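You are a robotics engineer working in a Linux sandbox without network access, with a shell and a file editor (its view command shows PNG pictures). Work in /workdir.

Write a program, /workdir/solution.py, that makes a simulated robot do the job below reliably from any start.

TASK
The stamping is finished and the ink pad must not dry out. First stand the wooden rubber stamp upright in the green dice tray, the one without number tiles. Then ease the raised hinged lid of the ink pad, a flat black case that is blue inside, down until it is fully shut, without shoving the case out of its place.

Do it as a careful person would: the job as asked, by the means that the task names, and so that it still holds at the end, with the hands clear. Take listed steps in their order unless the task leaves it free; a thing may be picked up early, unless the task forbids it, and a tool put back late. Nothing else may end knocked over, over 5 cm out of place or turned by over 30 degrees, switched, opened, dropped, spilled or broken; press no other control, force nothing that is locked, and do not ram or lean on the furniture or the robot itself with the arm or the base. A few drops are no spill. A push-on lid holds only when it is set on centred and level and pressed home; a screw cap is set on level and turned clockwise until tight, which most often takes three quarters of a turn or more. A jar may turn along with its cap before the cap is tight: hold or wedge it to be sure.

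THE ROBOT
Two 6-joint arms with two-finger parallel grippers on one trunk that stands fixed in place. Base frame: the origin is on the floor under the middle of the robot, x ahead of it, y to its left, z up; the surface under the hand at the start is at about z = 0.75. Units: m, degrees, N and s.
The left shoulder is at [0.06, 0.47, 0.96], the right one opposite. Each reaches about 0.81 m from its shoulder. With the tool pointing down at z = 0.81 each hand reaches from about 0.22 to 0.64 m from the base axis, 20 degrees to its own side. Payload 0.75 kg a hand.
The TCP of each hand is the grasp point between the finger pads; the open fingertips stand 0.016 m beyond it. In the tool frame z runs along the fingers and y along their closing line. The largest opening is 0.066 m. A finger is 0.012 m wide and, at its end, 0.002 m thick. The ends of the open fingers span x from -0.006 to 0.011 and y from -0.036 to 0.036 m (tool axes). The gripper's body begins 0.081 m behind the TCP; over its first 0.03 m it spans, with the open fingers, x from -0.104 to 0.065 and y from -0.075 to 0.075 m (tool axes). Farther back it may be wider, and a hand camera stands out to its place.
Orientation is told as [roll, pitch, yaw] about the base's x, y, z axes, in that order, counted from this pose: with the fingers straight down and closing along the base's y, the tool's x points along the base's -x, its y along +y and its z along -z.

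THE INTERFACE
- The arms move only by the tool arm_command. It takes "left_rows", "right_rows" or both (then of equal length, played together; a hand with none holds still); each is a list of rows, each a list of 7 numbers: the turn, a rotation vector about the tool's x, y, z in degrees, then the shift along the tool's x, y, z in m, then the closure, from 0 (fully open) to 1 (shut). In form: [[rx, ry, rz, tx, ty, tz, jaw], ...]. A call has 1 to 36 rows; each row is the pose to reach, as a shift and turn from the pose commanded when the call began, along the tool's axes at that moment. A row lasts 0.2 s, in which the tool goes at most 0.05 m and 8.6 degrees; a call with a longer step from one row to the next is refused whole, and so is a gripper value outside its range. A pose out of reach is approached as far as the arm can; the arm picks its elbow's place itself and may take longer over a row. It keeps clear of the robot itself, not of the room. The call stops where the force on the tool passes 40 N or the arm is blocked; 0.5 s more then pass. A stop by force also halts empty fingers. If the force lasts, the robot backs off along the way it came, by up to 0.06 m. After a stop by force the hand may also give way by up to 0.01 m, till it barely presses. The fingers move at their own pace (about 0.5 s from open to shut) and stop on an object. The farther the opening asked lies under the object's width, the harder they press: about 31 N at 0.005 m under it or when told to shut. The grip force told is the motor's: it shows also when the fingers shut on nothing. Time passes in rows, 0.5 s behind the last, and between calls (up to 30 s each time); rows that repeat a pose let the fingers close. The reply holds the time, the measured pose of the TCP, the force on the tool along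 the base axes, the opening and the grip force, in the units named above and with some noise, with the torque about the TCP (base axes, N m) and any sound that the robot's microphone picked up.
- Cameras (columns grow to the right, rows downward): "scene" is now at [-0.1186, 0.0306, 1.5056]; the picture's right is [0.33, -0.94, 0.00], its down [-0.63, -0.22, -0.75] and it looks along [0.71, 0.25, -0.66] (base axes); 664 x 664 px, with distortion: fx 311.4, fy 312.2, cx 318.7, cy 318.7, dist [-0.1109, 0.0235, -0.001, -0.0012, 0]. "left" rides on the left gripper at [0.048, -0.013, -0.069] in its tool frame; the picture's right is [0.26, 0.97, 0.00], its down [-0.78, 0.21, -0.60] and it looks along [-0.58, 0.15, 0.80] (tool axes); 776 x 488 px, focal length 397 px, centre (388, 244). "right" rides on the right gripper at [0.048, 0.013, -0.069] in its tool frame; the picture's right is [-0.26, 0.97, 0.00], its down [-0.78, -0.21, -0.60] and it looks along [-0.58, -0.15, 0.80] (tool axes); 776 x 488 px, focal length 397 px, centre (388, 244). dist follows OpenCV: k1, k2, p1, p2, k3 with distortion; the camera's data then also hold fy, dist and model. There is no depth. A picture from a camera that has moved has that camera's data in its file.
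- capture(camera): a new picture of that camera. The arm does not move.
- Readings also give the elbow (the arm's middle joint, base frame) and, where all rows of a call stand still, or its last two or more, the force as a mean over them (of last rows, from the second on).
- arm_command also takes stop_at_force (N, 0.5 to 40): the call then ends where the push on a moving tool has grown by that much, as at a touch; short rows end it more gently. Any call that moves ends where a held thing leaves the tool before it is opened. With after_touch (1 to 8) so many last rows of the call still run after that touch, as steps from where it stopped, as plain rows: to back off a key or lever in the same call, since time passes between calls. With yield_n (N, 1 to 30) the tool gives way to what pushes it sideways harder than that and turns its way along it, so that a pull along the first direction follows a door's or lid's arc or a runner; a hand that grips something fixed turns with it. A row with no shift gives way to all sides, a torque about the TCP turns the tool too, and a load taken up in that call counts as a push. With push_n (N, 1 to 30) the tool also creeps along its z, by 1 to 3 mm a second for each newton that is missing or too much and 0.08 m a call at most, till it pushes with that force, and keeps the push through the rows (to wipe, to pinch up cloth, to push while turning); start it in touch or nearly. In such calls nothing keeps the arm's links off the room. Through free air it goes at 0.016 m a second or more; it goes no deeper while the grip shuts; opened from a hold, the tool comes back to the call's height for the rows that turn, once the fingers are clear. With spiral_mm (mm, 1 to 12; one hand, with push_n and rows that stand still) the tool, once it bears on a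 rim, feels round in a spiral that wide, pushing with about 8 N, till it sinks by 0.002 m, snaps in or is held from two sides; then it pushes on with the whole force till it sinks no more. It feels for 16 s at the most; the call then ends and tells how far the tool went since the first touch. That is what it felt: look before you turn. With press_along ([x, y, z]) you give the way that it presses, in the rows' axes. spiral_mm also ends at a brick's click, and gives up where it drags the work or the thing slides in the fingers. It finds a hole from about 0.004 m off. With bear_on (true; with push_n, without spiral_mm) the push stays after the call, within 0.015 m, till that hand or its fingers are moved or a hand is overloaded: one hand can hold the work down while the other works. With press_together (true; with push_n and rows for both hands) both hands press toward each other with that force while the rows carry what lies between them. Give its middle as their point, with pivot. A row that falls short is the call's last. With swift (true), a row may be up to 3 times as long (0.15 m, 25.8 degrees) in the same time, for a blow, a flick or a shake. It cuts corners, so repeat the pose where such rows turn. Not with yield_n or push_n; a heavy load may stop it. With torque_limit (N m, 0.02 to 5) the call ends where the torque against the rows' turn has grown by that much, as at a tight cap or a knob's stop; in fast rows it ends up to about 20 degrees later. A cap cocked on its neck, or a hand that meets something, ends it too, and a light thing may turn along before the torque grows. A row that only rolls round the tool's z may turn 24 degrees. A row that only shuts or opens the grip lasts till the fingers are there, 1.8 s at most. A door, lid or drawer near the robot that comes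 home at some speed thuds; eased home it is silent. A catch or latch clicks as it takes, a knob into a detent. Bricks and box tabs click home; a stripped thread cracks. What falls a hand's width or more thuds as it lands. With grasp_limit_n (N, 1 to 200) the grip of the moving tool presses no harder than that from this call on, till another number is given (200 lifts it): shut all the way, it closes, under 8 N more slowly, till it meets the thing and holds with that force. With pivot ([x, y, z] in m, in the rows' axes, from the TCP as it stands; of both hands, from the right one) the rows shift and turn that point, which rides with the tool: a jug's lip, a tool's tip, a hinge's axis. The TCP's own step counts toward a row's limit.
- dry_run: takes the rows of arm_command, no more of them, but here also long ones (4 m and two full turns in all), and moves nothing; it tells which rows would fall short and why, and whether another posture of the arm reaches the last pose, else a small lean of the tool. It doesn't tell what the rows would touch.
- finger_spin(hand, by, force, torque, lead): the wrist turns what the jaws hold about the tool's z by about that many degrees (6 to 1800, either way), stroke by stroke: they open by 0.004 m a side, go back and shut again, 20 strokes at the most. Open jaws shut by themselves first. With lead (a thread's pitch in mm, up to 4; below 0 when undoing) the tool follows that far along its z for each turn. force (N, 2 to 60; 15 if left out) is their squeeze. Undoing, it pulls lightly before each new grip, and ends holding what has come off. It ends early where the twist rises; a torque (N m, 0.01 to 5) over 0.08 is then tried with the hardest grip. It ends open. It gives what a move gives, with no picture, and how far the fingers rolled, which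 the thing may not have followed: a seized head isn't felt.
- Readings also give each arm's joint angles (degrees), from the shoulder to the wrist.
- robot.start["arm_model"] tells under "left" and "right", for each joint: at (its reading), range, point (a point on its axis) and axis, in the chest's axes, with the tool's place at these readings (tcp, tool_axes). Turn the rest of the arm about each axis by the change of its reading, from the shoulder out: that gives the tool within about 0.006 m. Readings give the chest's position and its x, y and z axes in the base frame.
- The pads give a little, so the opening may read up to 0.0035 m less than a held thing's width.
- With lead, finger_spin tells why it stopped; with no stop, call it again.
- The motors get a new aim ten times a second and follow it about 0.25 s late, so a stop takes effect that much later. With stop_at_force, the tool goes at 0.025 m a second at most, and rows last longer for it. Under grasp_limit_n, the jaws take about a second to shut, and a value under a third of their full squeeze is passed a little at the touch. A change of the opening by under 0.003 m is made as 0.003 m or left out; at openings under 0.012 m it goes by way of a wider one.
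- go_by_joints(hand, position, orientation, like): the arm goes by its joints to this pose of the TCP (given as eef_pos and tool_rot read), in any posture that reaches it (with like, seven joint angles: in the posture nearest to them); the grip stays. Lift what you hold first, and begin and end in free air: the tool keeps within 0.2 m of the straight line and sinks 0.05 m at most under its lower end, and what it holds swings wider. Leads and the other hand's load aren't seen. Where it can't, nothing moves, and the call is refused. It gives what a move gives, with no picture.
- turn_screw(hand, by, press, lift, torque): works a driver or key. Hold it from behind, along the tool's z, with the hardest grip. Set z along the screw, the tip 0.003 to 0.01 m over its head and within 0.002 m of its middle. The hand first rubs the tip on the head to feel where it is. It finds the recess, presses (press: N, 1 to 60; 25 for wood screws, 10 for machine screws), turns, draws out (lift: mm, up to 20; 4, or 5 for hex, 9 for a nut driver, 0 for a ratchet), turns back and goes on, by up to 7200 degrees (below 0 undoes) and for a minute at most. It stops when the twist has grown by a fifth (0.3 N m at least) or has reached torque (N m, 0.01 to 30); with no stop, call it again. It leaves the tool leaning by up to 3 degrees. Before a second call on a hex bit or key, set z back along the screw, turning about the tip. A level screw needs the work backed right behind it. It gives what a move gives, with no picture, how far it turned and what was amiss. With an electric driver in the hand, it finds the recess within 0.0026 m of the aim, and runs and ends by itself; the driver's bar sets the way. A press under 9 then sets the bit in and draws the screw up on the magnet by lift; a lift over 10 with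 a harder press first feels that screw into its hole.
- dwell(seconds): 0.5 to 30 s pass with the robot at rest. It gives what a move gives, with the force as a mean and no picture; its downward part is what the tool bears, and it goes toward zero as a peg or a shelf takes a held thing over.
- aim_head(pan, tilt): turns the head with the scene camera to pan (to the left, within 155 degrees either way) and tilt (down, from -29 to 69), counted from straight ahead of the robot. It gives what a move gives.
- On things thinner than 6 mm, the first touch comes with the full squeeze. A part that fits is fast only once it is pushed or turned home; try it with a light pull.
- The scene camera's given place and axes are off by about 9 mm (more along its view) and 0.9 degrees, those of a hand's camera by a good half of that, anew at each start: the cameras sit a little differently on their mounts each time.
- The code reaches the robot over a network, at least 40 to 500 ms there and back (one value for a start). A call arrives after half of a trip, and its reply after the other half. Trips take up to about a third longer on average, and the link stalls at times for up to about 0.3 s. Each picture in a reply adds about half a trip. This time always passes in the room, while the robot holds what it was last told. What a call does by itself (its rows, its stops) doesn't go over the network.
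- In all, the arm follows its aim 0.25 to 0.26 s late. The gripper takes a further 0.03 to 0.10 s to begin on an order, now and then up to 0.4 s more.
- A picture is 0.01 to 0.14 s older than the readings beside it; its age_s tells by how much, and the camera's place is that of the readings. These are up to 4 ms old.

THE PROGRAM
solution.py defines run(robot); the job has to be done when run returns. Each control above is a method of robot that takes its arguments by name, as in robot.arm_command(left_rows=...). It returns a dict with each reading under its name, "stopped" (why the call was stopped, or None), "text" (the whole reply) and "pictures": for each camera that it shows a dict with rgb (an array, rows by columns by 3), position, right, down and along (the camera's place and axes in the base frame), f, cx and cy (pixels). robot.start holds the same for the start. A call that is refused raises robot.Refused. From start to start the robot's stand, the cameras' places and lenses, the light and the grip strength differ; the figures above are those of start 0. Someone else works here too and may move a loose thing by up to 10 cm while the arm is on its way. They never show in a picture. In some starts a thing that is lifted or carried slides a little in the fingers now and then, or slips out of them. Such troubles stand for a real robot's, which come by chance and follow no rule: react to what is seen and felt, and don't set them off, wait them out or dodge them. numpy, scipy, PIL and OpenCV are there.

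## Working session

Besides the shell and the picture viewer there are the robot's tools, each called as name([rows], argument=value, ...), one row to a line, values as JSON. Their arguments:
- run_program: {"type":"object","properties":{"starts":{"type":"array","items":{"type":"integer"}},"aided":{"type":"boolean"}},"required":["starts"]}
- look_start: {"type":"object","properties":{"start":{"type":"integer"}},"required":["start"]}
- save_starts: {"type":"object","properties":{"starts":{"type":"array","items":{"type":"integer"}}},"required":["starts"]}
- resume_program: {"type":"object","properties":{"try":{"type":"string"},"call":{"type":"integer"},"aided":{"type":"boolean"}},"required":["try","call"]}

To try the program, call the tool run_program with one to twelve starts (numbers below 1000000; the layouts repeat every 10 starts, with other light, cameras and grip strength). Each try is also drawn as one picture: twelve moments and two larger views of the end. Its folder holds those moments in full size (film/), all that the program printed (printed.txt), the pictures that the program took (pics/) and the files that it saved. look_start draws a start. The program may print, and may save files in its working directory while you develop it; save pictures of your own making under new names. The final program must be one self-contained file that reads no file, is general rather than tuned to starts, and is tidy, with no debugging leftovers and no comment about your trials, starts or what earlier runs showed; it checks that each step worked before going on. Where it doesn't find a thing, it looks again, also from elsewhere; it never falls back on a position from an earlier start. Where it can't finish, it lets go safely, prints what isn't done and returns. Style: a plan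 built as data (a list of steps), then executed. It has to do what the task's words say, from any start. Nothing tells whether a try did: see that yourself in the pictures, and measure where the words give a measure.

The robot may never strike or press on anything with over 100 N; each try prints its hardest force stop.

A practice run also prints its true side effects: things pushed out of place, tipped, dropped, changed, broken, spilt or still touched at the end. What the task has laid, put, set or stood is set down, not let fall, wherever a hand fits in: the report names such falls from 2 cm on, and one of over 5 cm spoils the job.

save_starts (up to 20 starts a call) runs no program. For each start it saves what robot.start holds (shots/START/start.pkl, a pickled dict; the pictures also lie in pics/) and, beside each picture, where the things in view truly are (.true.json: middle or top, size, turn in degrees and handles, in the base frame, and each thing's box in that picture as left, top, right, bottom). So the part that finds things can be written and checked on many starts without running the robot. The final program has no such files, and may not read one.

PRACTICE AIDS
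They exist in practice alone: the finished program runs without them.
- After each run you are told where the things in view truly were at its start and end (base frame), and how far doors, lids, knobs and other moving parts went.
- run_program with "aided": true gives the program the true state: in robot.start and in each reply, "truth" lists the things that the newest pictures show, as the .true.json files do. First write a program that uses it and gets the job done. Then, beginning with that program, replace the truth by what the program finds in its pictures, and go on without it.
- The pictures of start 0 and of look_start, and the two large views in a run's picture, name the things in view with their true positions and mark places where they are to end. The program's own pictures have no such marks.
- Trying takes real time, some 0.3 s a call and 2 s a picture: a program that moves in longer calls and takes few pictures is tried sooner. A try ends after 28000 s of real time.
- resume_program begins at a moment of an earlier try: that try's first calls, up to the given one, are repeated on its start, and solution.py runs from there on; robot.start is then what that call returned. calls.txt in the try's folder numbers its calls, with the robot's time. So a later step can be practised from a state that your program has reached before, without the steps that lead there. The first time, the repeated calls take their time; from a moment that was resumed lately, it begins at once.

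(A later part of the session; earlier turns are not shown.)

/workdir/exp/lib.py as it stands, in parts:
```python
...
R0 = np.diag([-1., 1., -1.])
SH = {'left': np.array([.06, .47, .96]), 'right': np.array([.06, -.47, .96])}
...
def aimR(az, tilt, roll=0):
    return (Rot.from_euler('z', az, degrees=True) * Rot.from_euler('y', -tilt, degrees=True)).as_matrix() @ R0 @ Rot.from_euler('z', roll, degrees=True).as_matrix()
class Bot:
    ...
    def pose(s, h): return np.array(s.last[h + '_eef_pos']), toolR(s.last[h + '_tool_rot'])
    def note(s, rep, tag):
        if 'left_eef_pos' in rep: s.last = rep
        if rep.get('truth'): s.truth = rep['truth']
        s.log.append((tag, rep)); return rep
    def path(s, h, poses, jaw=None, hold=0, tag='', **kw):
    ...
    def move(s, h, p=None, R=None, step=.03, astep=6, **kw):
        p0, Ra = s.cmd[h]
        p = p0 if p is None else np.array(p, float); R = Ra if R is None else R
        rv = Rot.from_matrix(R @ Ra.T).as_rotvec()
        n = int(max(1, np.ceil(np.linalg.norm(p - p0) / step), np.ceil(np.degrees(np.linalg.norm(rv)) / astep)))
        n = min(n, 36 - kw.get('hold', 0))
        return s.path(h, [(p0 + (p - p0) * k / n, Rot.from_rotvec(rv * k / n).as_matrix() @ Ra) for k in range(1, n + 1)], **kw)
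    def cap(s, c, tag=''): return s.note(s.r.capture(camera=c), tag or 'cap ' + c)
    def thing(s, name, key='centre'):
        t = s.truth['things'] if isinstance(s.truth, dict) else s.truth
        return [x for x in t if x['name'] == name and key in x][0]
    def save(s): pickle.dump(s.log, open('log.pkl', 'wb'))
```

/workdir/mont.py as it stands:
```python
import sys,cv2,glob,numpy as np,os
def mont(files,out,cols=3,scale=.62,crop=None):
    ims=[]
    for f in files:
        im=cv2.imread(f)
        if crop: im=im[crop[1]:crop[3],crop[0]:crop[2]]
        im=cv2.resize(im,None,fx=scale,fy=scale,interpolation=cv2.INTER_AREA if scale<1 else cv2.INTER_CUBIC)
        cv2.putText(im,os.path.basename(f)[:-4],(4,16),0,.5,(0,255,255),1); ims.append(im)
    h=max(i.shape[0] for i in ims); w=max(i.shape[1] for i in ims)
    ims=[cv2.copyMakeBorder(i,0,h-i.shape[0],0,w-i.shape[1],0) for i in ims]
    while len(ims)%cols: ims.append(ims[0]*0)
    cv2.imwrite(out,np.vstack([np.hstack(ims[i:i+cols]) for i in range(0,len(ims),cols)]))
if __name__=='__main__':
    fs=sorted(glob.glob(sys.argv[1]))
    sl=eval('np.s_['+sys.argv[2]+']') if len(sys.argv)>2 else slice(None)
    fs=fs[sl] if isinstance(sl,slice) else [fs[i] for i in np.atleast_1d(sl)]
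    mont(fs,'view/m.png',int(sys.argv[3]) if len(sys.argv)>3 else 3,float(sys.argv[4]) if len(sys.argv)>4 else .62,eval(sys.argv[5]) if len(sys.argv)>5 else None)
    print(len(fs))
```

View /workdir/view/m.png

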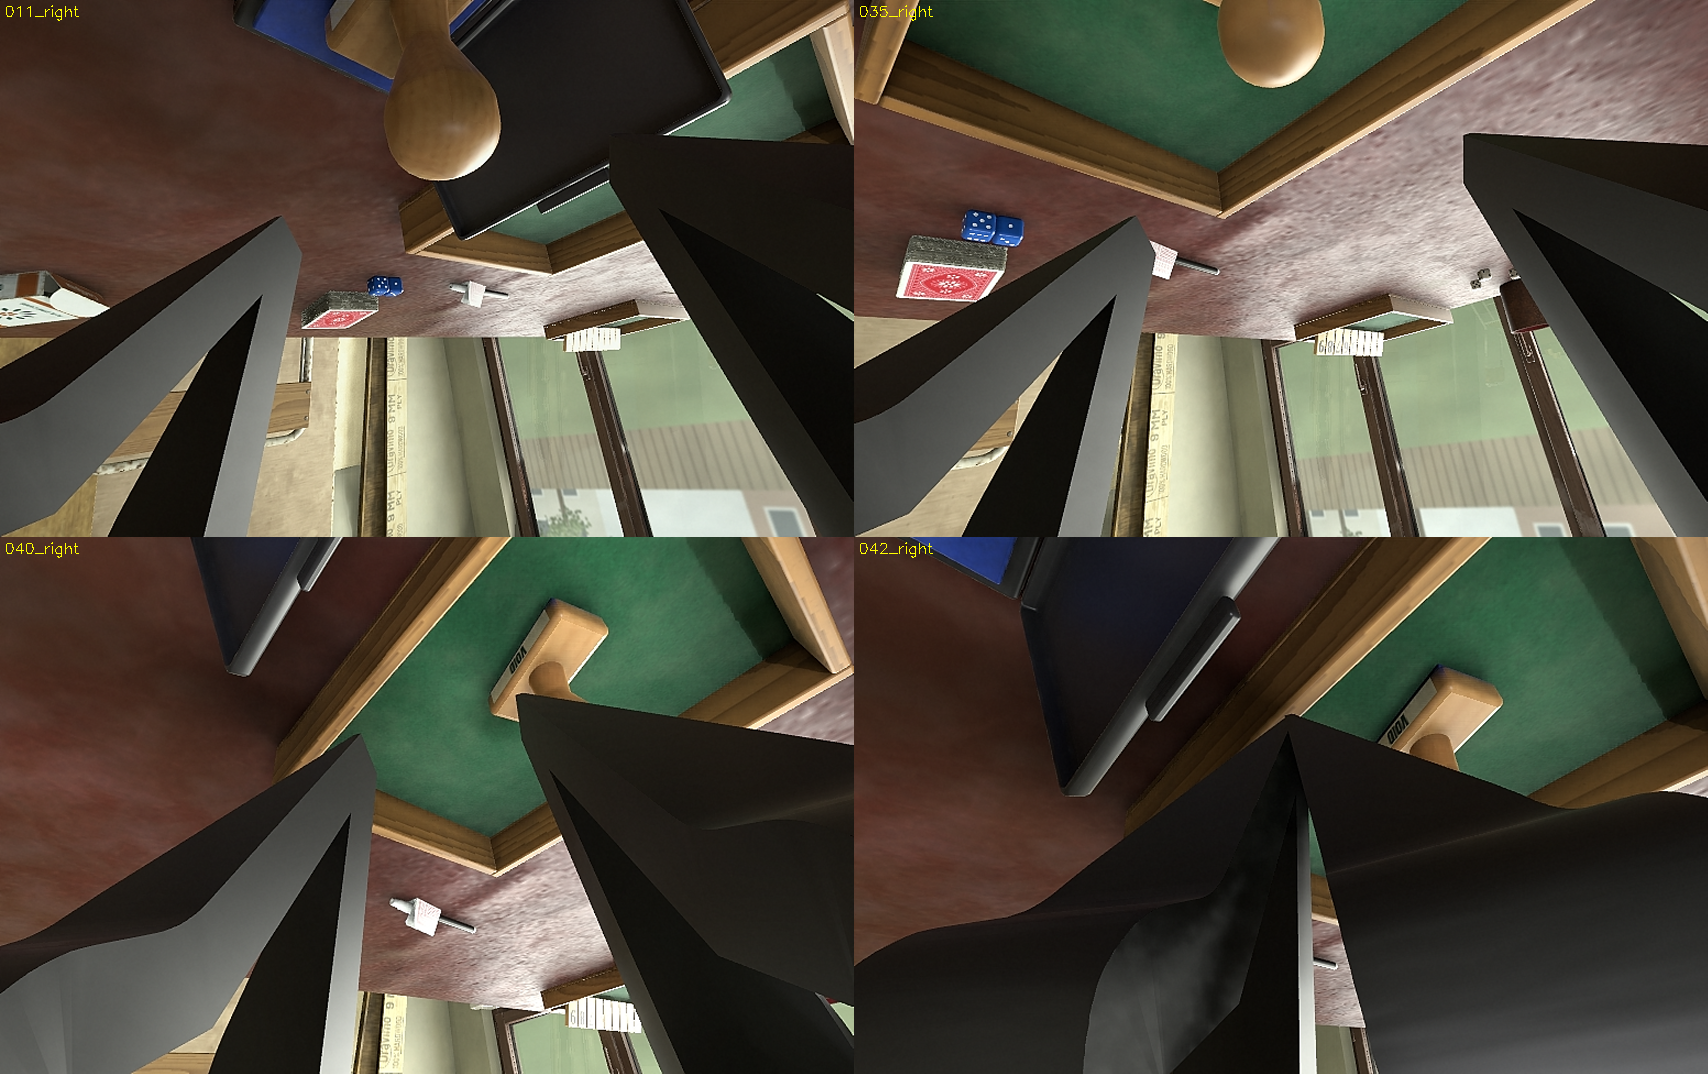

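```bash
cd /workdir; cat > exp/kin.py <<'E'
class Kin:
    USE = [0, 1, 3, 4, 5, 6]
    def __init__(s, start, h):
        m = start['arm_model'][h]; A = np.array(start['chest axes']).T; c = np.array(start['chest position'])
        s.at = np.array(m['at'])[s.USE]; s.rng = np.array(m['range'])[s.USE]
        s.pt = np.array(m['point'])[s.USE] @ A.T + c
        ax = np.array(m['axis'])[s.USE] @ A.T; s.ax = ax / np.linalg.norm(ax, axis=1)[:, None]
        s.tcp = A @ m['tcp'] + c; s.R = Rot.from_matrix(A @ np.array(m['tool_axes']).T).as_matrix()
    def fk(s, q):
        R, t = np.eye(3), np.zeros(3); ax = []; pt = []
        for a, p, M in zip(s.ax, s.pt, Rot.from_rotvec(s.ax * np.radians(q - s.at)[:, None]).as_matrix()):
            ax.append(R @ a); pt.append(R @ p + t)
            t = t + R @ (p - M @ p); R = R @ M
        p = R @ s.tcp + t
        J = np.vstack([np.cross(ax, p - np.array(pt)).T, np.array(ax).T])
        return p, R @ s.R, J
    def ik(s, p, R, q):
        q = np.array(q, float)
        for _ in range(40):
            pk, Rk, J = s.fk(q)
            e = np.r_[p - pk, Rot.from_matrix(R @ Rk.T).as_rotvec()]
            if np.abs(e).max() < 1e-5: break
            d = np.degrees(J.T @ np.linalg.solve(J @ J.T + 1e-6 * np.eye(6), e))
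            q = np.clip(q + d * min(1, 15 / np.abs(d).max()), *s.rng.T)
        return q
E
cat > a1.py <<'E'
exec(open('exp/lib.py').read()); exec(open('exp/kin.py').read())
import re
st=pickle.load(open('shots/3/start.pkl','rb'))
K=Kin(st,'right')
L=[(t,r) for t,r in pickle.load(open('runs/002_start3/log.pkl','rb')) if 'clock' in r][1:]
lines=[l for l in open('runs/002_start3/printed.txt') if ' cmd [' in l][1:]
qp=K.at
for (tag,r),l in zip(L,lines):
    q=np.array(r['right_joint angles'])[K.USE]
    p,R,J=K.fk(q)
    nums=[np.array(x.split(),float) for x in re.findall(r'\[([-0-9. ]+)\]',l)]
    cmd,err,rot=nums[:3]
    dq=np.degrees(np.linalg.solve(J,np.r_[err/1e3,np.radians(rot)]))
    tau=J.T@np.r_[r['right_wrist_force'],r['right_wrist_torque']]
    print(f'{tag:9s}',np.round((p-r['right_eef_pos'])*1e3,1),'moved',np.round(q-qp,1),'lag',np.round(dq,2),'tau',np.round(tau,1)); qp=q
E
python3 a1.py
```

```text
look0     [-0.   0.7  0.5] moved [17.8 -6.4 13.6 -0.1 -6.7 17.7] lag [-0.3   1.12 -0.09 -0.18  0.25 -0.36] tau [-0.2 -0.5 -5.   0.  -2.8  0. ]
look1     [-0.1 -0.2 -0.3] moved [-10.4   0.    2.4   0.   -3.5 -64.8] lag [ 0.2  -0.14 -0.11 -0.14  0.26  0.63] tau [-0.1 -0.8 -1.9  0.1 -0.6  0.1]
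pre0.1    [ 0.   0.1 -0.2] moved [ -0.6  -2.1  24.3  11.3 -57.1 -11.1] lag [ 0.21 -0.36 -0.73 -0.9   0.72  0.7 ] tau [-0.1 -2.6 -3.1  0.  -1.  -0.1]
pre0.05   [ 0.1 -0.3 -0.2] moved [ 0.   9.4 -3.4  4.3 -5.3 -4.1] lag [-0.19 -0.64 -0.16 -1.67  0.91  1.37] tau [-0.1 -0.7  3.2 -0.1  1.8 -0. ]
pre0.025  [ 0.  -0.   0.2] moved [ 0.6  5.  -2.3  2.3 -2.8 -2. ] lag [ 0.11 -0.42  0.08 -2.49  0.4   2.42] tau [ 0.2 -0.5  3.4 -0.1  1.8 -0. ]
at        [ 0.4 -0.1  0.2] moved [ 0.1  5.  -3.   4.1 -1.9 -3.9] lag [ 0.04 -0.23 -0.03 -2.51  0.38  2.43] tau [ 0.4 -0.8  3.2 -0.1  1.7 -0.1]
fix       [ 0.3 -0.1 -0. ] moved [ 0.   0.3 -0.2  0.3  0.  -0.4] lag [-0.04 -0.2  -0.06 -1.88  0.42  1.66] tau [ 0.4 -0.9  3.2 -0.1  1.7 -0.1]
fix       [0.5 0.1 0.5] moved [ 0.   0.  -0.1  0.1  0.  -0.1] lag [-0.07 -0.12 -0.17 -1.84  0.47  1.6 ] tau [-0.1 -0.8  2.2 -0.1  1.2 -0.1]
grip      [-0.   0.2  0.2] moved [ 0.1  0.1 -0.1  0.8 -0.1 -0.9] lag [-0.03 -0.04 -0.27 -0.86  0.32  0.6 ] tau [-0.3  0.   2.8 -0.   1.1  0.1]
lift      [ 0.1  0.2 -0.1] moved [ -0.1 -11.9  -4.6 -15.9  17.9  16.3] lag [-0.09  1.21  0.74 -0.01 -0.14 -0.36] tau [ 0.   4.9  3.8 -0.   0.9  0.1]
carry     [0.1 0.2 0.4] moved [ 10.8  29.3 -50.3  -6.3  19.    9.1] lag [-0.11 -0.19  0.31 -0.45  0.08 -0.04] tau [-0.   1.9  6.3 -0.   4.2 -0. ]
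down      [ 0.5 -0.3  0. ] moved [  0.    5.2   4.9   0.2 -10.4  -0.4] lag [-0.07 -0.33 -0.74 -0.56  0.92  0.06] tau [ 0.5 -3.6 -3.3  0.1 -1.1 -0. ]
touch     [ 0.3 -0.4 -0.7] moved [ 0.   2.7  0.5 -0.1 -2.4  0.1] lag [-0.09 -1.36 -1.38 -0.78  3.34  0.22] tau [-0.1  2.1  2.1 -0.   0.7  0. ]
open      [ 0.3 -0.4 -0.8] moved [ 0.   0.   0.   0.3  0.  -0.2] lag [ 0.01 -0.06  0.15  0.29 -0.21 -0.14] tau [ 0.2 -0.8 -1.3 -0.1 -0.6 -0.1]
back      [-0.5  0.2  0.2] moved [  0.  -11.5   6.7   0.1   5.5  -0.1] lag [-0.03  1.01 -0.08  0.47 -0.24 -0.46] tau [-0.2  0.1 -5.3  0.  -4.  -0. ]
lidlook   [ 0.  -0.2  0.4] moved [-12.  -20.5  24.8   1.2  14.6  -5.4] lag [ 0.11  0.36 -0.13  0.38 -0.24 -0.26] tau [-0.1 -0.1 -5.2 -0.  -3.8 -0. ]
lidabove  [ 0.1 -0.4 -0.1] moved [  8.4  17.5 -24.7  -2.9   6.2  10.2] lag [-0.11 -1.11  0.45  0.34 -0.12 -0.22] tau [-0.5  1.8  6.  -0.1  3.8  0. ]
behind    [ 0.2 -0.2  0.4] moved [ 0.   1.9  6.2  0.  -8.8  0. ] lag [ 0.2  -1.65  0.03  0.19  0.21  0.13] tau [ 0.1 -3.4 -3.   0.  -0.8  0. ]
arc110    [-0.4 -0.1 -0.4] moved [-1.8 -2.1  7.9  0.7 -3.5 -2.2] lag [ 0.29  0.5   0.22  0.26 -0.06  0.16] tau [ 0.8  0.2 -5.5  0.1 -3.5 -0.1]
arc100    [0.1 0.6 0.9] moved [-0.7 -2.   2.6  0.3 -1.  -1. ] lag [ 0.28  0.28  0.4   0.36 -0.08 -0.  ] tau [ 0.5 -0.4 -5.4  0.1 -3.2 -0. ]
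arc90     [ 0.2 -0.3  0.3] moved [-0.8 -1.4  2.3  0.3 -0.8 -0.9] lag [ 0.34  0.3   0.26  0.27 -0.11  0.2 ] tau [ 0.5 -0.2 -5.6  0.1 -3.3 -0. ]
arc80     [-0.1 -0.3  0.2] moved [-0.9 -1.3  2.6  0.5 -1.3 -1.3] lag [ 0.2   0.31  0.26  0.43 -0.04 -0.04] tau [ 0.7 -0.9 -5.9  0.2 -3.3 -0. ]
arc70     [ 0.4 -0.1  0.2] moved [-0.8 -1.   2.3  0.4 -1.3 -1. ] lag [0.24 0.22 0.3  0.42 0.   0.01] tau [ 0.6 -0.5 -5.6  0.1 -3.1 -0. ]
arc60     [0.3 0.5 0.5] moved [-0.7 -0.5  2.1  0.3 -1.6 -1.1] lag [ 0.22  0.4   0.21  0.55 -0.02 -0.1 ] tau [ 0.9  0.  -5.1  0.3 -2.9 -0. ]
arc50     [0.3 0.1 0.5] moved [-0.7 -0.4  2.1  0.4 -1.6 -1. ] lag [ 0.27  0.37  0.26  0.58 -0.03 -0.19] tau [ 0.4  0.3 -5.   0.1 -2.8 -0.1]
arc40     [-0.1 -0.2 -0.2] moved [-0.7  0.   1.8  0.5 -1.8 -1. ] lag [ 0.2   0.34  0.18  0.68  0.01 -0.23] tau [ 0.5  0.2 -5.   0.1 -2.7 -0.1]
arc30     [0.  0.3 0.4] moved [-0.5 -0.1  1.5  0.4 -1.8 -1. ] lag [ 0.2  -0.08  0.3   0.78 -0.03 -0.32] tau [ 0.3  0.2 -3.4  0.2 -2.   0. ]
arc20     [ 0.3  0.  -0.1] moved [-0.2  0.   1.1  0.  -1.3 -0.3] lag [ 0.42 -0.84  0.29  0.54  0.53 -0.02] tau [ 0.1 -1.8 -4.7 -0.  -2.  -0.1]
arc10     [0.3 0.  0.2] moved [-0.4  0.   0.7  0.4 -1.6 -0.8] lag [ 0.32 -1.85  0.36  0.42  0.42 -0.15] tau [ 0.2 -2.8 -3.  -0.  -0.8 -0.1]
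up        [ 0.3 -0.1  0.2] moved [-0.5 -8.8 -3.7 -0.7 14.6  0.7] lag [-0.23  0.47  1.08  0.91 -0.34 -0.92] tau [0.1 3.7 2.8 0.1 0.3 0.1]
```

```bash
cd /workdir; cat > exp/e2.py <<'E'
def run(robot):
    b = Bot(robot)
    b.note(robot.dwell(seconds=3), 'dwell'); b.cmd = {h: b.pose(h) for h in SH}
    b.move('right', [.33, -.30, .98], aimR(30, 10), tag='park')
    for i in range(4):
        b.note(robot.dwell(seconds=1), 'dwell'); print('  dwell', np.round((b.pose('right')[0] - b.cmd['right'][0]) * 1e3, 1))
    b.cap('scene')
    piv = np.array(b.thing('ink pad lid')['pivot'])
    R = aimR(-90, 30)
    def tip(a, r=.06): return piv + r * np.array([0, -np.cos(np.radians(a)), np.sin(np.radians(a))]) - .016 * R[:, 2]
    b.move('left', tip(135) + [0, 0.02, .14], R, jaw=0, tag='above', hold=6); b.cap('left')
    b.move('left', tip(135) + [0, 0, .06], R, jaw=1, tag='above', hold=6, step=.01); b.cap('left')
    b.move('left', tip(135, .066), R, tag='behind', step=.005, hold=10); b.cap('left')
    prev = 135
    for a in range(130, 0, -5):
        rep = b.path('left', [(tip(x), R) for x in np.linspace(prev, a, 6)[1:]], tag=f'arc{a}', hold=3); prev = a
        print('   lid', b.thing('ink pad lid')['now'], b.thing('ink pad')['centre'], b.thing('ink pad')['yaw'], [l for l in rep['text'].split('\n') if 'ound' in l or 'hud' in l])
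        if a in (115, 80, 50): b.cap('left')
        if b.thing('ink pad lid')['now'] < 3: break
    print(rep['text'])
    b.move('left', b.cmd['left'][0] + [0, 0, .1], tag='up', jaw=0); b.cap('left'); b.cap('scene')
    b.save()
E
cat exp/lib.py exp/e2.py > solution.py
```

```text
(no output)
```

resume_program(try="002_start3", call=31, aided=true)

```text
start 3: the program ran to its end; ended at 92 s after 33 calls; force stops 0; side effects: none; picture: runs/003_start3/film.png
truly, at the start (base frame, m): rubber stamp middle [0.37, -0.09, 0.801], turned 0.0 degrees; dice tray top [0.4, 0.12, 0.756], turned -2.0 degrees; ink pad lid middle [0.37, -0.036, 0.792], turned to 111.3 degrees (shut 0.0, open 150.0); ink pad middle [0.37, -0.09, 0.756], turned 0.0 degrees; dice tray middle [0.4, 0.12, 0.769], turned 0.0 degrees; blue die middle [0.662, 0.108, 0.759], turned -86.0 degrees; blue die middle [0.661, 0.127, 0.759], turned -83.0 degrees; dice tower middle [0.38, -0.56, 0.865], turned -90.0 degrees; pen cap middle [0.651, 0.224, 0.756], turned 77.0 degrees; card box right tab middle [0.724, -0.156, 0.76], turned to 80.0 degrees (shut 90.0, open 95.0); folded card leaf middle [0.651, 0.253, 0.764], turned to 0.6 degrees (shut -50.0, open 120.0); card box tongue middle [0.744, -0.136, 0.769], turned to -7.0 degrees (shut 0.0, open 95.0)
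truly, at the end (base frame, m): rubber stamp middle [0.379, 0.102, 0.795], turned 17.0 degrees; dice tray top [0.4, 0.12, 0.756], turned -2.0 degrees; ink pad lid middle [0.37, -0.091, 0.764], turned to -0.0 degrees (shut 0.0, open 150.0); ink pad middle [0.37, -0.09, 0.756], turned 0.0 degrees; dice tray middle [0.4, 0.12, 0.769], turned 0.0 degrees; dice tower middle [0.38, -0.56, 0.865], turned -90.0 degrees; blue die middle [0.662, 0.108, 0.759], turned -86.0 degrees; blue die middle [0.661, 0.127, 0.759], turned -83.0 degrees; card box tongue middle [0.744, -0.136, 0.769], turned to -7.0 degrees (shut 0.0, open 95.0); card box flap middle [0.743, -0.135, 0.758], turned to 37.0 degrees (shut 0.0, open 90.0); card box middle [0.774, -0.177, 0.76], turned -144.0 degrees
truly, parts that move: ink pad lid turns from 0 (shut) to 150 (open) degrees: 111.3 at the start, -0 to 111.3 on the way, -0 at the end; card box right tab turns from 90 (shut) to 95 (open) degrees: 80 at the start, 80 to 80 on the way, 80 at the end; folded card leaf turns from -50 (shut) to 120 (open) degrees: 0.6 at the start, 0.6 to 0.6 on the way, 0.6 at the end; card box tongue turns from 0 (shut) to 95 (open) degrees: -7 at the start, -7 to -7 on the way, -7 at the end; card box flap turns from 0 (shut) to 90 (open) degrees: 37 at the start, 37 to 37 on the way, 37 at the end
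  4.5 -4.7] rot [ 0.9 -0.3  0.1] F [-14.1, 16.8, 2.2] w 0.0 stop None []
   lid 91.7 [0.37, -0.09, 0.756] 0.0 []
arc95 t 75.2 cmd [ 0.37   -0.0408  0.8326] err mm [ 0.8  4.9 -5.2] rot [ 1.  -0.2  0.2] F [-12.2, 18.2, 2.1] w 0.0 stop None []
   lid 86.1 [0.37, -0.09, 0.756] 0.0 []
arc90 t 77.3 cmd [ 0.37   -0.046   0.8329] err mm [ 0.6  5.1 -4.7] rot [ 1.  -0.3  0.1] F [-13.3, 18.0, 2.8] w 0.0 stop None []
   lid 80.6 [0.37, -0.09, 0.756] 0.0 []
arc85 t 79.5 cmd [ 0.37   -0.0512  0.8326] err mm [ 1.4  4.8 -4.4] rot [ 1.  -0.3  0.2] F [-13.6, 19.0, 0.9] w 0.0 stop None []
   lid 74.4 [0.37, -0.09, 0.756] 0.0 []
arc80 t 81.6 cmd [ 0.37   -0.0564  0.8319] err mm [ 1.8  5.  -4.9] rot [ 0.9 -0.3  0.1] F [-14.0, 18.6, 1.3] w 0.0 stop None []
   lid 68.5 [0.37, -0.09, 0.756] 0.0 []
arc75 t 83.9 cmd [ 0.37   -0.0615  0.8308] err mm [ 0.6  4.9 -5.8] rot [ 1.  -0.2  0.1] F [-13.9, 20.2, 1.4] w 0.0 stop None []
   lid 62.1 [0.37, -0.09, 0.756] 0.0 []
arc70 t 86.0 cmd [ 0.37   -0.0665  0.8292] err mm [ 0.2  6.2 -5.8] rot [ 1.  -0.2  0.1] F [-14.6, 19.9, 2.0] w 0.0 stop None []
   lid 57.0 [0.37, -0.09, 0.756] 0.0 []
arc65 t 88.2 cmd [ 0.37   -0.0714  0.8272] err mm [ 1.1  5.3 -6.3] rot [ 1.  -0.3  0.1] F [-13.9, 21.6, 1.6] w 0.0 stop None []
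   lid 50.1 [0.37, -0.09, 0.756] 0.0 []
arc60 t 90.3 cmd [ 0.37   -0.076   0.8248] err mm [ 1.8  3.9 -5.3] rot [ 1.  -0.2  0.2] F [-14.5, 21.3, 2.0] w 0.0 stop None []
   lid -0.0 [0.37, -0.09, 0.756] 0.0 ['heard: thud']
clock: 90.3
left_eef_pos: [0.3718, -0.0721, 0.8195]
left_tool_rot: [0.2, -29.0, -89.9]
left_wrist_force: [-14.5, 21.3, 2.0]
left_mean force: [-14.89, 21.88, 2.29]
left_wrist_torque: [-0.32, -0.23, 0.11]
left_gripper_width: 0.0
left_gripper_force: 20.0
left_joint angles: [55.1, 49.3, 0.0, 63.5, 22.8, 45.0, -47.9]
left_elbow: [0.2118, 0.2521, 1.11]
right_eef_pos: [0.3309, -0.3009, 0.9852]
right_tool_rot: [1.4, -11.2, 29.6]
right_wrist_force: [2.2, 1.0, -1.2]
right_mean force: [2.44, 1.61, -0.85]
right_wrist_torque: [0.0, -0.01, 0.01]
right_gripper_width: 0.0661
right_gripper_force: 0.1
right_joint angles: [31.3, -12.6, 0.0, 119.0, 1.2, 62.4, 1.0]
right_elbow: [0.054, -0.474, 1.2661]
left joints allow a turn about the tool's z of: [120.0, -220.0]
chest position: [0.0001, 0.0001, 0.9601]
chest axes: [[1.0, 0.0, 0.0], [0.0, 1.0, 0.0], [0.0, 0.0, 1.0]]
head pan, tilt: [12.8, 47.9]
heard: thud
up t 91.7 cmd [ 0.37   -0.076   0.9248] err mm [ -2.5   4.6 -34.8] rot [ 3.2  1.4 -0.2] F [-2.1, 3.0, -9.6] w 0.0658 stop None []
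```

```bash
cd /workdir; head -24 runs/003_start3/printed.txt | cut -c1-170; python3 mont.py 'runs/003_start3/pics/*left.png' : 3 .7; ls runs/003_start3/pics | tr '\n' ' '
```

```text
park t 37.9 cmd [ 0.33 -0.3   0.98] err mm [3.6 1.1 3.8] rot [ 1.8 -0.4  0.2] F [11.8, 8.4, 0.0] w 0.0661 stop None []
  dwell [3.3 0.9 3.6]
  dwell [2.8 0.9 3.5]
  dwell [2.5 0.7 3.4]
  dwell [2.3 0.6 3.3]
above t 49.1 cmd [0.37   0.0164 0.9553] err mm [-0.3  4.1 -5.8] rot [1.  0.  0.3] F [-12.0, 15.6, -1.5] w 0.0661 stop None []
above t 52.8 cmd [ 0.37   -0.0036  0.8753] err mm [1.9 1.7 0. ] rot [ 0.7 -0.4  0.2] F [3.0, -1.7, 5.4] w 0.0 stop None []
behind t 57.8 cmd [0.37   0.0007 0.8195] err mm [0.8 0.3 1.7] rot [ 0.6 -0.4 -0.3] F [1.2, -3.2, 6.0] w 0.0 stop None []
arc130 t 60.0 cmd [ 0.37   -0.0074  0.8188] err mm [ 1.1  5.2 -4.1] rot [ 0.9 -0.2  0.1] F [-12.5, 15.1, 2.9] w 0.0 stop None []
   lid 111.3 [0.37, -0.09, 0.756] 0.0 []
arc125 t 62.2 cmd [ 0.37   -0.0116  0.822 ] err mm [ 1.1  5.2 -4.4] rot [ 0.9 -0.3  0.1] F [-12.2, 16.2, 2.2] w 0.0 stop None []
   lid 111.3 [0.37, -0.09, 0.756] 0.0 []
arc120 t 64.3 cmd [ 0.37   -0.016   0.8248] err mm [ 0.6  4.9 -4.4] rot [ 1.  -0.2  0.1] F [-10.5, 14.7, 2.5] w 0.0 stop None []
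   lid 110.2 [0.37, -0.09, 0.756] 0.0 []
arc115 t 66.5 cmd [ 0.37   -0.0206  0.8272] err mm [ 1.1  4.7 -3.8] rot [ 0.9 -0.3  0.1] F [-12.2, 15.2, 1.8] w 0.0 stop None []
   lid 106.1 [0.37, -0.09, 0.756] 0.0 []
arc110 t 68.7 cmd [ 0.37   -0.0255  0.8292] err mm [ 1.6  5.4 -5.7] rot [ 0.9 -0.2  0.2] F [-12.7, 17.2, 2.6] w 0.0 stop None []
   lid 102.7 [0.37, -0.09, 0.756] 0.0 []
arc105 t 70.9 cmd [ 0.37   -0.0305  0.8308] err mm [ 0.8  6.  -5.1] rot [ 1.  -0.2  0.1] F [-13.1, 16.7, 2.2] w 0.0 stop None []
   lid 98.9 [0.37, -0.09, 0.756] 0.0 []
arc100 t 73.0 cmd [ 0.37   -0.0356  0.8319] err mm [ 0.9  4.5 -4.7] rot [ 0.9 -0.3  0.1] F [-14.1, 16.8, 2.2] w 0.0 stop None []
   lid 91.7 [0.37, -0.09, 0.756] 0.0 []
arc95 t 75.2 cmd [ 0.37   -0.0408  0.8326] err mm [ 0.8  4.9 -5.2] rot [ 1.  -0.2  0.2] F [-12.2, 18.2, 2.1] w 0.0 stop None []
   lid 86.1 [0.37, -0.09, 0.756] 0.0 []
6
045_scene.json 045_scene.png 048_left.json 048_left.png 050_left.json 050_left.png 053_left.json 053_left.png 059_left.json 059_left.png 069_left.json 069_left.png 077_left.json 077_left.png 078_scene.json 078_scene.png 
```

View /workdir/view/m.png

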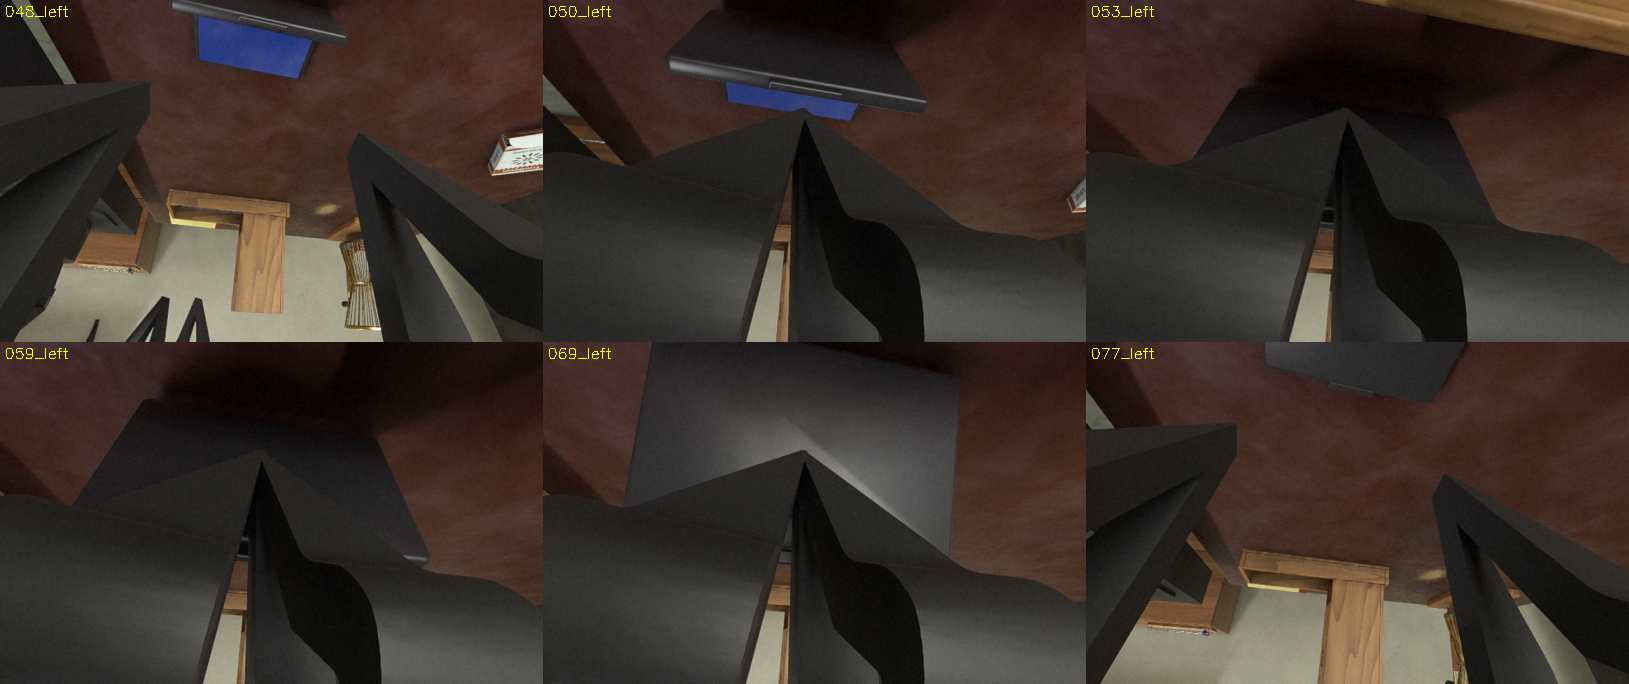

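```bash
cd /workdir; cat >> exp/lib.py <<'E'
def glide(b, h, p, R, tag='', n=2, hold=1, gain=1., jaw=None, quiet=False):
    pm, Rm = b.pose(h); pc, Rc = b.cmd[h]
    pt, Rt = getattr(b, 'aim', {}).get(h, (pm, Rm))
    dp = (p - pt) + gain * (pt - pm)
    rv = Rot.from_matrix(R @ Rt.T).as_rotvec() + gain * Rot.from_matrix(Rt @ Rm.T).as_rotvec()
    import io, contextlib
    with contextlib.redirect_stdout(io.StringIO()):
        rep = b.path(h, [(pc + dp * k / n, Rot.from_rotvec(rv * k / n).as_matrix() @ Rc) for k in range(1, n + 1)], hold=hold, jaw=jaw, tag=tag)
    b.aim = {h: (p, R)}
    pm, Rm = b.pose(h)
    if not quiet:
        print(tag, 'off', np.round((pm - p) * 1e3, 1), np.round(Rot.from_matrix(Rm @ R.T).as_rotvec(degrees=True), 1), 'w', rep[h + '_gripper_width'], 'lid', b.thing('ink pad lid')['now'], b.thing('ink pad')['centre'][:2], b.thing('ink pad')['yaw'], rep.get('heard', ''), rep['stopped'] or '')
    return rep
E
cat > exp/e3.py <<'E'
def run(robot):
    b = Bot(robot); h = 'right'
    b.note(robot.dwell(seconds=3), 'dwell'); b.cmd = {h: b.pose(h) for h in SH}
    b.cap('scene')
    piv = np.array(b.thing('ink pad lid')['pivot'])
    def Rphi(phi): return Rot.from_euler('x', 90 - phi, degrees=True).as_matrix() @ R0
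    def P(u, w): return piv + [0, -u, w]
    def pol(a, r): return P(r * np.cos(np.radians(a)), r * np.sin(np.radians(a)))
    def tcp(front_tip, R, g): return front_tip + g / 2 * R[:, 1] - .016 * R[:, 2]
    R = Rphi(75)
    b.move(h, P(.04, .13) + [-.07, 0, 0], R, tag='look', hold=3); b.cap(h)
    R = Rphi(85)
    b.move(h, P(-.02, .12), R, tag='above', hold=3, jaw=1 - .036 / .066, step=.015); b.cap(h)
    g = .036
    for w in np.linspace(.1, .058, 8):
        glide(b, h, tcp(P(-.012, w), R, g), R, f'down{w:.3f}', n=3)
    b.cap(h)
    g = .022
    def front(th):
        phi = np.interp(th, [0, 45, 111], [60, 62, 85]); R = Rphi(phi)
        tab = pol(th + 3, .078)
        s = np.interp(th, [0, 15, 40], [.006, .008, .013])
        clear = np.interp(th, [35, 50, 111], [0, .012, .012])
        return tab + s * R[:, 2] - clear * R[:, 1], R
    tip, R = front(111)
    glide(b, h, tcp(tip, R, g), R, 'narrow', jaw=1 - g / .066, hold=4); b.cap(h)
    for th in list(np.arange(108, 20, -3.)) + list(np.arange(20, -1, -2.)):
        tip, R = front(th)
        glide(b, h, tcp(tip, R, g), R, f'th{th}')
        if th in (90, 60, 42, 30, 20, 10, 4): b.cap(h)
    for k in range(1, 5):
        glide(b, h, tcp(tip + [0, -.002 * k, 0], R, g), R, f'out{k}')
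    b.cap(h)
    b.move(h, b.cmd[h][0] + [0, -.02, 0], tag='off', step=.005)
    b.move(h, b.cmd[h][0] + [-.06, 0, .1], tag='up', jaw=0, step=.01); b.cap(h); b.cap('scene')
    b.save()
E
cat exp/lib.py exp/e3.py > solution.py
```

```text
(no output)
```

resume_program(try="002_start3", call=31, aided=true)

```text
start 3: the program ran to its end; ended at 111 s after 74 calls; force stops 0; side effects: none; picture: runs/004_start3/film.png
truly, at the start (base frame, m): rubber stamp middle [0.37, -0.09, 0.801], turned 0.0 degrees; dice tray top [0.4, 0.12, 0.756], turned -2.0 degrees; ink pad lid middle [0.37, -0.036, 0.792], turned to 111.3 degrees (shut 0.0, open 150.0); ink pad middle [0.37, -0.09, 0.756], turned 0.0 degrees; dice tray middle [0.4, 0.12, 0.769], turned 0.0 degrees; blue die middle [0.662, 0.108, 0.759], turned -86.0 degrees; blue die middle [0.661, 0.127, 0.759], turned -83.0 degrees; dice tower middle [0.38, -0.56, 0.865], turned -90.0 degrees; pen cap middle [0.651, 0.224, 0.756], turned 77.0 degrees; card box right tab middle [0.724, -0.156, 0.76], turned to 80.0 degrees (shut 90.0, open 95.0); folded card leaf middle [0.651, 0.253, 0.764], turned to 0.6 degrees (shut -50.0, open 120.0); card box tongue middle [0.744, -0.136, 0.769], turned to -7.0 degrees (shut 0.0, open 95.0)
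truly, at the end (base frame, m): rubber stamp middle [0.379, 0.102, 0.795], turned 17.0 degrees; dice tray top [0.4, 0.12, 0.756], turned -2.0 degrees; ink pad lid middle [0.37, -0.09, 0.764], turned to -0.0 degrees (shut 0.0, open 150.0); ink pad middle [0.37, -0.089, 0.756], turned 0.0 degrees; dice tray middle [0.4, 0.12, 0.769], turned 0.0 degrees; dice tower middle [0.38, -0.56, 0.865], turned -90.0 degrees; card box tongue middle [0.744, -0.136, 0.769], turned to -7.0 degrees (shut 0.0, open 95.0)
truly, parts that move: ink pad lid turns from 0 (shut) to 150 (open) degrees: 111.3 at the start, -0 to 111.3 on the way, -0 at the end; card box right tab turns from 90 (shut) to 95 (open) degrees: 80 at the start, 80 to 80 on the way, 80 at the end; folded card leaf turns from -50 (shut) to 120 (open) degrees: 0.6 at the start, 0.6 to 0.6 on the way, 0.6 at the end; card box tongue turns from 0 (shut) to 95 (open) degrees: -7 at the start, -7 to -7 on the way, -7 at the end; card box flap turns from 0 (shut) to 90 (open) degrees: 37 at the start, 37 to 37 on the way, 37 at the end
7.0 off [-1.1  0.6  0.2] [0.1 0.  0.1] w 0.022 lid 64.2 [0.37, -0.09] 0.0  
th54.0 off [-0.2 -0.7  0.5] [ 0.2 -0.2 -0.3] w 0.022 lid 60.0 [0.37, -0.09] 0.0  
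th51.0 off [0.3 0.4 1.8] [0.2 0.  0.1] w 0.022 lid 57.9 [0.37, -0.09] 0.0  
th48.0 off [1.1 0.1 1.3] [ 0.2 -0.2  0. ] w 0.022 lid 55.4 [0.37, -0.09] 0.0  
th45.0 off [ 1.  -0.4  1.3] [-0.1 -0.2  0.2] w 0.022 lid 53.4 [0.37, -0.09] 0.0  
th42.0 off [0.1 1.2 2.7] [ 0.5 -0.1 -0.1] w 0.022 lid 53.3 [0.37, -0.09] 0.0  
th39.0 off [0.3 1.  3.3] [ 0.3 -0.5  0.1] w 0.022 lid 52.7 [0.37, -0.09] 0.0  
th36.0 off [1.2 1.2 4.8] [ 0.3 -0.4 -0.2] w 0.022 lid 52.3 [0.37, -0.09] 0.0  
th33.0 off [1.9 1.5 2.3] [-0.  -0.3 -0.1] w 0.022 lid 48.2 [0.37, -0.09] 0.0  
th30.0 off [-0.5  0.7 -0.3] [0.1 0.1 0.1] w 0.022 lid 32.3 [0.37, -0.09] 0.0  
th27.0 off [0.  0.7 0.6] [-0.   0.1  0.2] w 0.022 lid 29.5 [0.37, -0.09] 0.0  
th24.0 off [-0.5 -0.2  0.4] [-0.1  0.1  0.2] w 0.022 lid 25.8 [0.37, -0.09] 0.0  
th21.0 off [ 0.2 -0.1 -0.8] [ 0.1  0.1 -0.1] w 0.022 lid 22.2 [0.37, -0.09] 0.0  
th20.0 off [-0.3 -1.2 -1.2] [-0.   0.2 -0.1] w 0.022 lid 20.1 [0.37, -0.09] 0.0  
th18.0 off [ 0.8 -0.4  0.2] [-0.1 -0.3 -0.1] w 0.022 lid 19.2 [0.37, -0.09] 0.0  
th16.0 off [-0.4  0.9  1.2] [ 0.2 -0.4  0.2] w 0.022 lid 18.4 [0.37, -0.09] 0.0  
th14.0 off [-0.5  0.1 -1.3] [ 0.   0.3 -0.4] w 0.022 lid 14.7 [0.37, -0.09] 0.0  
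th12.0 off [ 0.1 -0.   0.2] [-0.2  0.1 -0.2] w 0.022 lid 13.1 [0.37, -0.09] 0.0  
th10.0 off [ 0.5  0.2 -0.4] [-0.1 -0.   0.6] w 0.022 lid 10.5 [0.37, -0.09] 0.0  
th8.0 off [ 1.1 -0.5 -0.3] [ 0.1 -0.4 -0.1] w 0.022 lid 7.5 [0.37, -0.089] 0.0  
th6.0 off [0.5 1.  1.4] [ 0.3 -0.2 -0.2] w 0.022 lid 7.1 [0.37, -0.088] 0.0  
th4.0 off [-1.2 -0.6 -1.6] [-0.3  0.4 -0.2] w 0.022 lid 1.6 [0.37, -0.088] 0.0  
th2.0 off [-0.2 -0.5 -0.5] [-0.1  0.2  0.3] w 0.022 lid -0.0 [0.37, -0.088] 0.0 thud 
th0.0 off [0.3 0.9 2.1] [ 0.2  0.1 -0. ] w 0.022 lid 0.5 [0.37, -0.087] 0.0  
out1 off [-0.4  0.8 -1.1] [ 0.1 -0.1  0. ] w 0.022 lid -0.0 [0.37, -0.087] 0.0  
out2 off [-1.  -1.8 -3.4] [-0.1  0.1  0. ] w 0.022 lid -0.0 [0.37, -0.087] 0.0  
out3 off [-1.5 -1.1 -4.5] [-0.5  0.3 -0.2] w 0.022 lid -0.0 [0.37, -0.087] 0.0  
out4 off [-1.  -1.2 -4.2] [-0.4  0.4  0.1] w 0.022 lid -0.0 [0.37, -0.087] 0.0  
off t 107.7 cmd [ 0.3698 -0.161   0.7658] err mm [0.  4.6 3.3] rot [1.1 0.1 0. ] F [10.6, 7.6, -9.5] w 0.022 stop None []
up t 110.6 cmd [ 0.3098 -0.161   0.8658] err mm [2.8 2.1 6.9] rot [ 1.1 -0.2 -0.3] F [10.4, 9.6, -6.3] w 0.0661 stop None []
```

```bash
cd /workdir; d=$(ls -d runs/* | tail -1); head -28 $d/printed.txt | cut -c1-120; python3 mont.py "$d/pics/*right.png" : 4 .55
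```

```text
look t 38.2 cmd [ 0.3   -0.094  0.889] err mm [1.  1.9 5.1] rot [ 0.7 -0.3  0.2] F [8.9, 13.5, -4.0] w 0.0661 stop None 
above t 40.9 cmd [ 0.37  -0.034  0.879] err mm [ 0.1  1.3 18.6] rot [ 1.5 -0.7 -0.1] F [-9.8, -14.0, -0.3] w 0.036 stop 
down0.100 off [ 1.6 -0.6 -0.1] [ 0.1  0.1 -0.1] w 0.036 lid 111.3 [0.37, -0.09] 0.0  
down0.094 off [-0.1  2.7  5.1] [ 0.4 -0.4 -0.1] w 0.036 lid 111.3 [0.37, -0.09] 0.0  
down0.088 off [-1.4  0.4 -0.2] [-0.1  0.   0. ] w 0.036 lid 111.3 [0.37, -0.09] 0.0  
down0.082 off [-0.8  0.9 -0.1] [-0.2  0.   0. ] w 0.036 lid 111.3 [0.37, -0.09] 0.0  
down0.076 off [ 1.9 -0.1 -0.4] [-0.1 -0.1 -0.1] w 0.036 lid 111.3 [0.37, -0.09] 0.0  
down0.070 off [ 0.2 -0.4 -1.6] [0.3 0.  0.3] w 0.036 lid 111.3 [0.37, -0.09] 0.0  
down0.064 off [-0.5 -1.9 -3. ] [-0.4  0.3  0. ] w 0.036 lid 111.3 [0.37, -0.09] 0.0  
down0.058 off [ 0.3 -0.7  1.4] [-0.3  0.2 -0.1] w 0.036 lid 111.3 [0.37, -0.09] 0.0  
narrow off [ 0.3 -0.1  0.2] [ 0.1 -0.1  0. ] w 0.022 lid 111.3 [0.37, -0.09] 0.0  
th108.0 off [-1.7  1.7 -9. ] [-0.4  0.3  0.1] w 0.022 lid 111.3 [0.37, -0.09] 0.0  
th105.0 off [ -2.6  -1.5 -10.1] [-1.3  0.9  0.2] w 0.022 lid 111.3 [0.37, -0.09] 0.0  
th102.0 off [ 0.1 -1.1  0.9] [ 0.5 -0.2 -0.1] w 0.022 lid 111.2 [0.37, -0.09] 0.0  
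th99.0 off [ 0.1  1.3 -0.2] [-0.1  0.1  0. ] w 0.022 lid 109.9 [0.37, -0.09] 0.0  
th96.0 off [ 1.  -0.2 -0.3] [ 0.1 -0.1  0.1] w 0.022 lid 105.2 [0.37, -0.09] 0.0  
th93.0 off [-0.4  0.5  0.4] [ 0.1 -0.1 -0.2] w 0.022 lid 103.0 [0.37, -0.09] 0.0  
th90.0 off [-0.1 -0.7 -0.3] [-0.3  0.3 -0.1] w 0.022 lid 98.6 [0.37, -0.09] 0.0  
th87.0 off [ 0.7 -0.  -0.1] [0.2 0.  0.1] w 0.022 lid 95.8 [0.37, -0.09] 0.0  
th84.0 off [-0.9 -1.2  0.3] [ 0.1 -0.1  0.2] w 0.022 lid 92.0 [0.37, -0.09] 0.0  
th81.0 off [0.2 0.6 0.8] [-0.1  0.  -0.1] w 0.022 lid 90.3 [0.37, -0.09] 0.0  
th78.0 off [-0.2  0.7 -0.4] [ 0.   0.1 -0.2] w 0.022 lid 87.1 [0.37, -0.09] 0.0  
th75.0 off [ 0.7  0.6 -0.2] [-0.   0.  -0.1] w 0.022 lid 83.8 [0.37, -0.09] 0.0  
th72.0 off [-0.6  0.6  1. ] [0.3 0.  0.3] w 0.022 lid 81.0 [0.37, -0.09] 0.0  
th69.0 off [-0.4 -0.1 -1. ] [-0.2 -0.1 -0. ] w 0.022 lid 76.6 [0.37, -0.09] 0.0  
th66.0 off [-0.2  0.1  0.5] [ 0.2 -0.  -0.1] w 0.022 lid 73.8 [0.37, -0.09] 0.0  
th63.0 off [ 0.6 -0.6  0.3] [ 0.2 -0.  -0.1] w 0.022 lid 70.0 [0.37, -0.09] 0.0  
th60.0 off [0.7 0.2 0.2] [-0.3  0.3  0.1] w 0.022 lid 67.3 [0.37, -0.09] 0.0  
13
```

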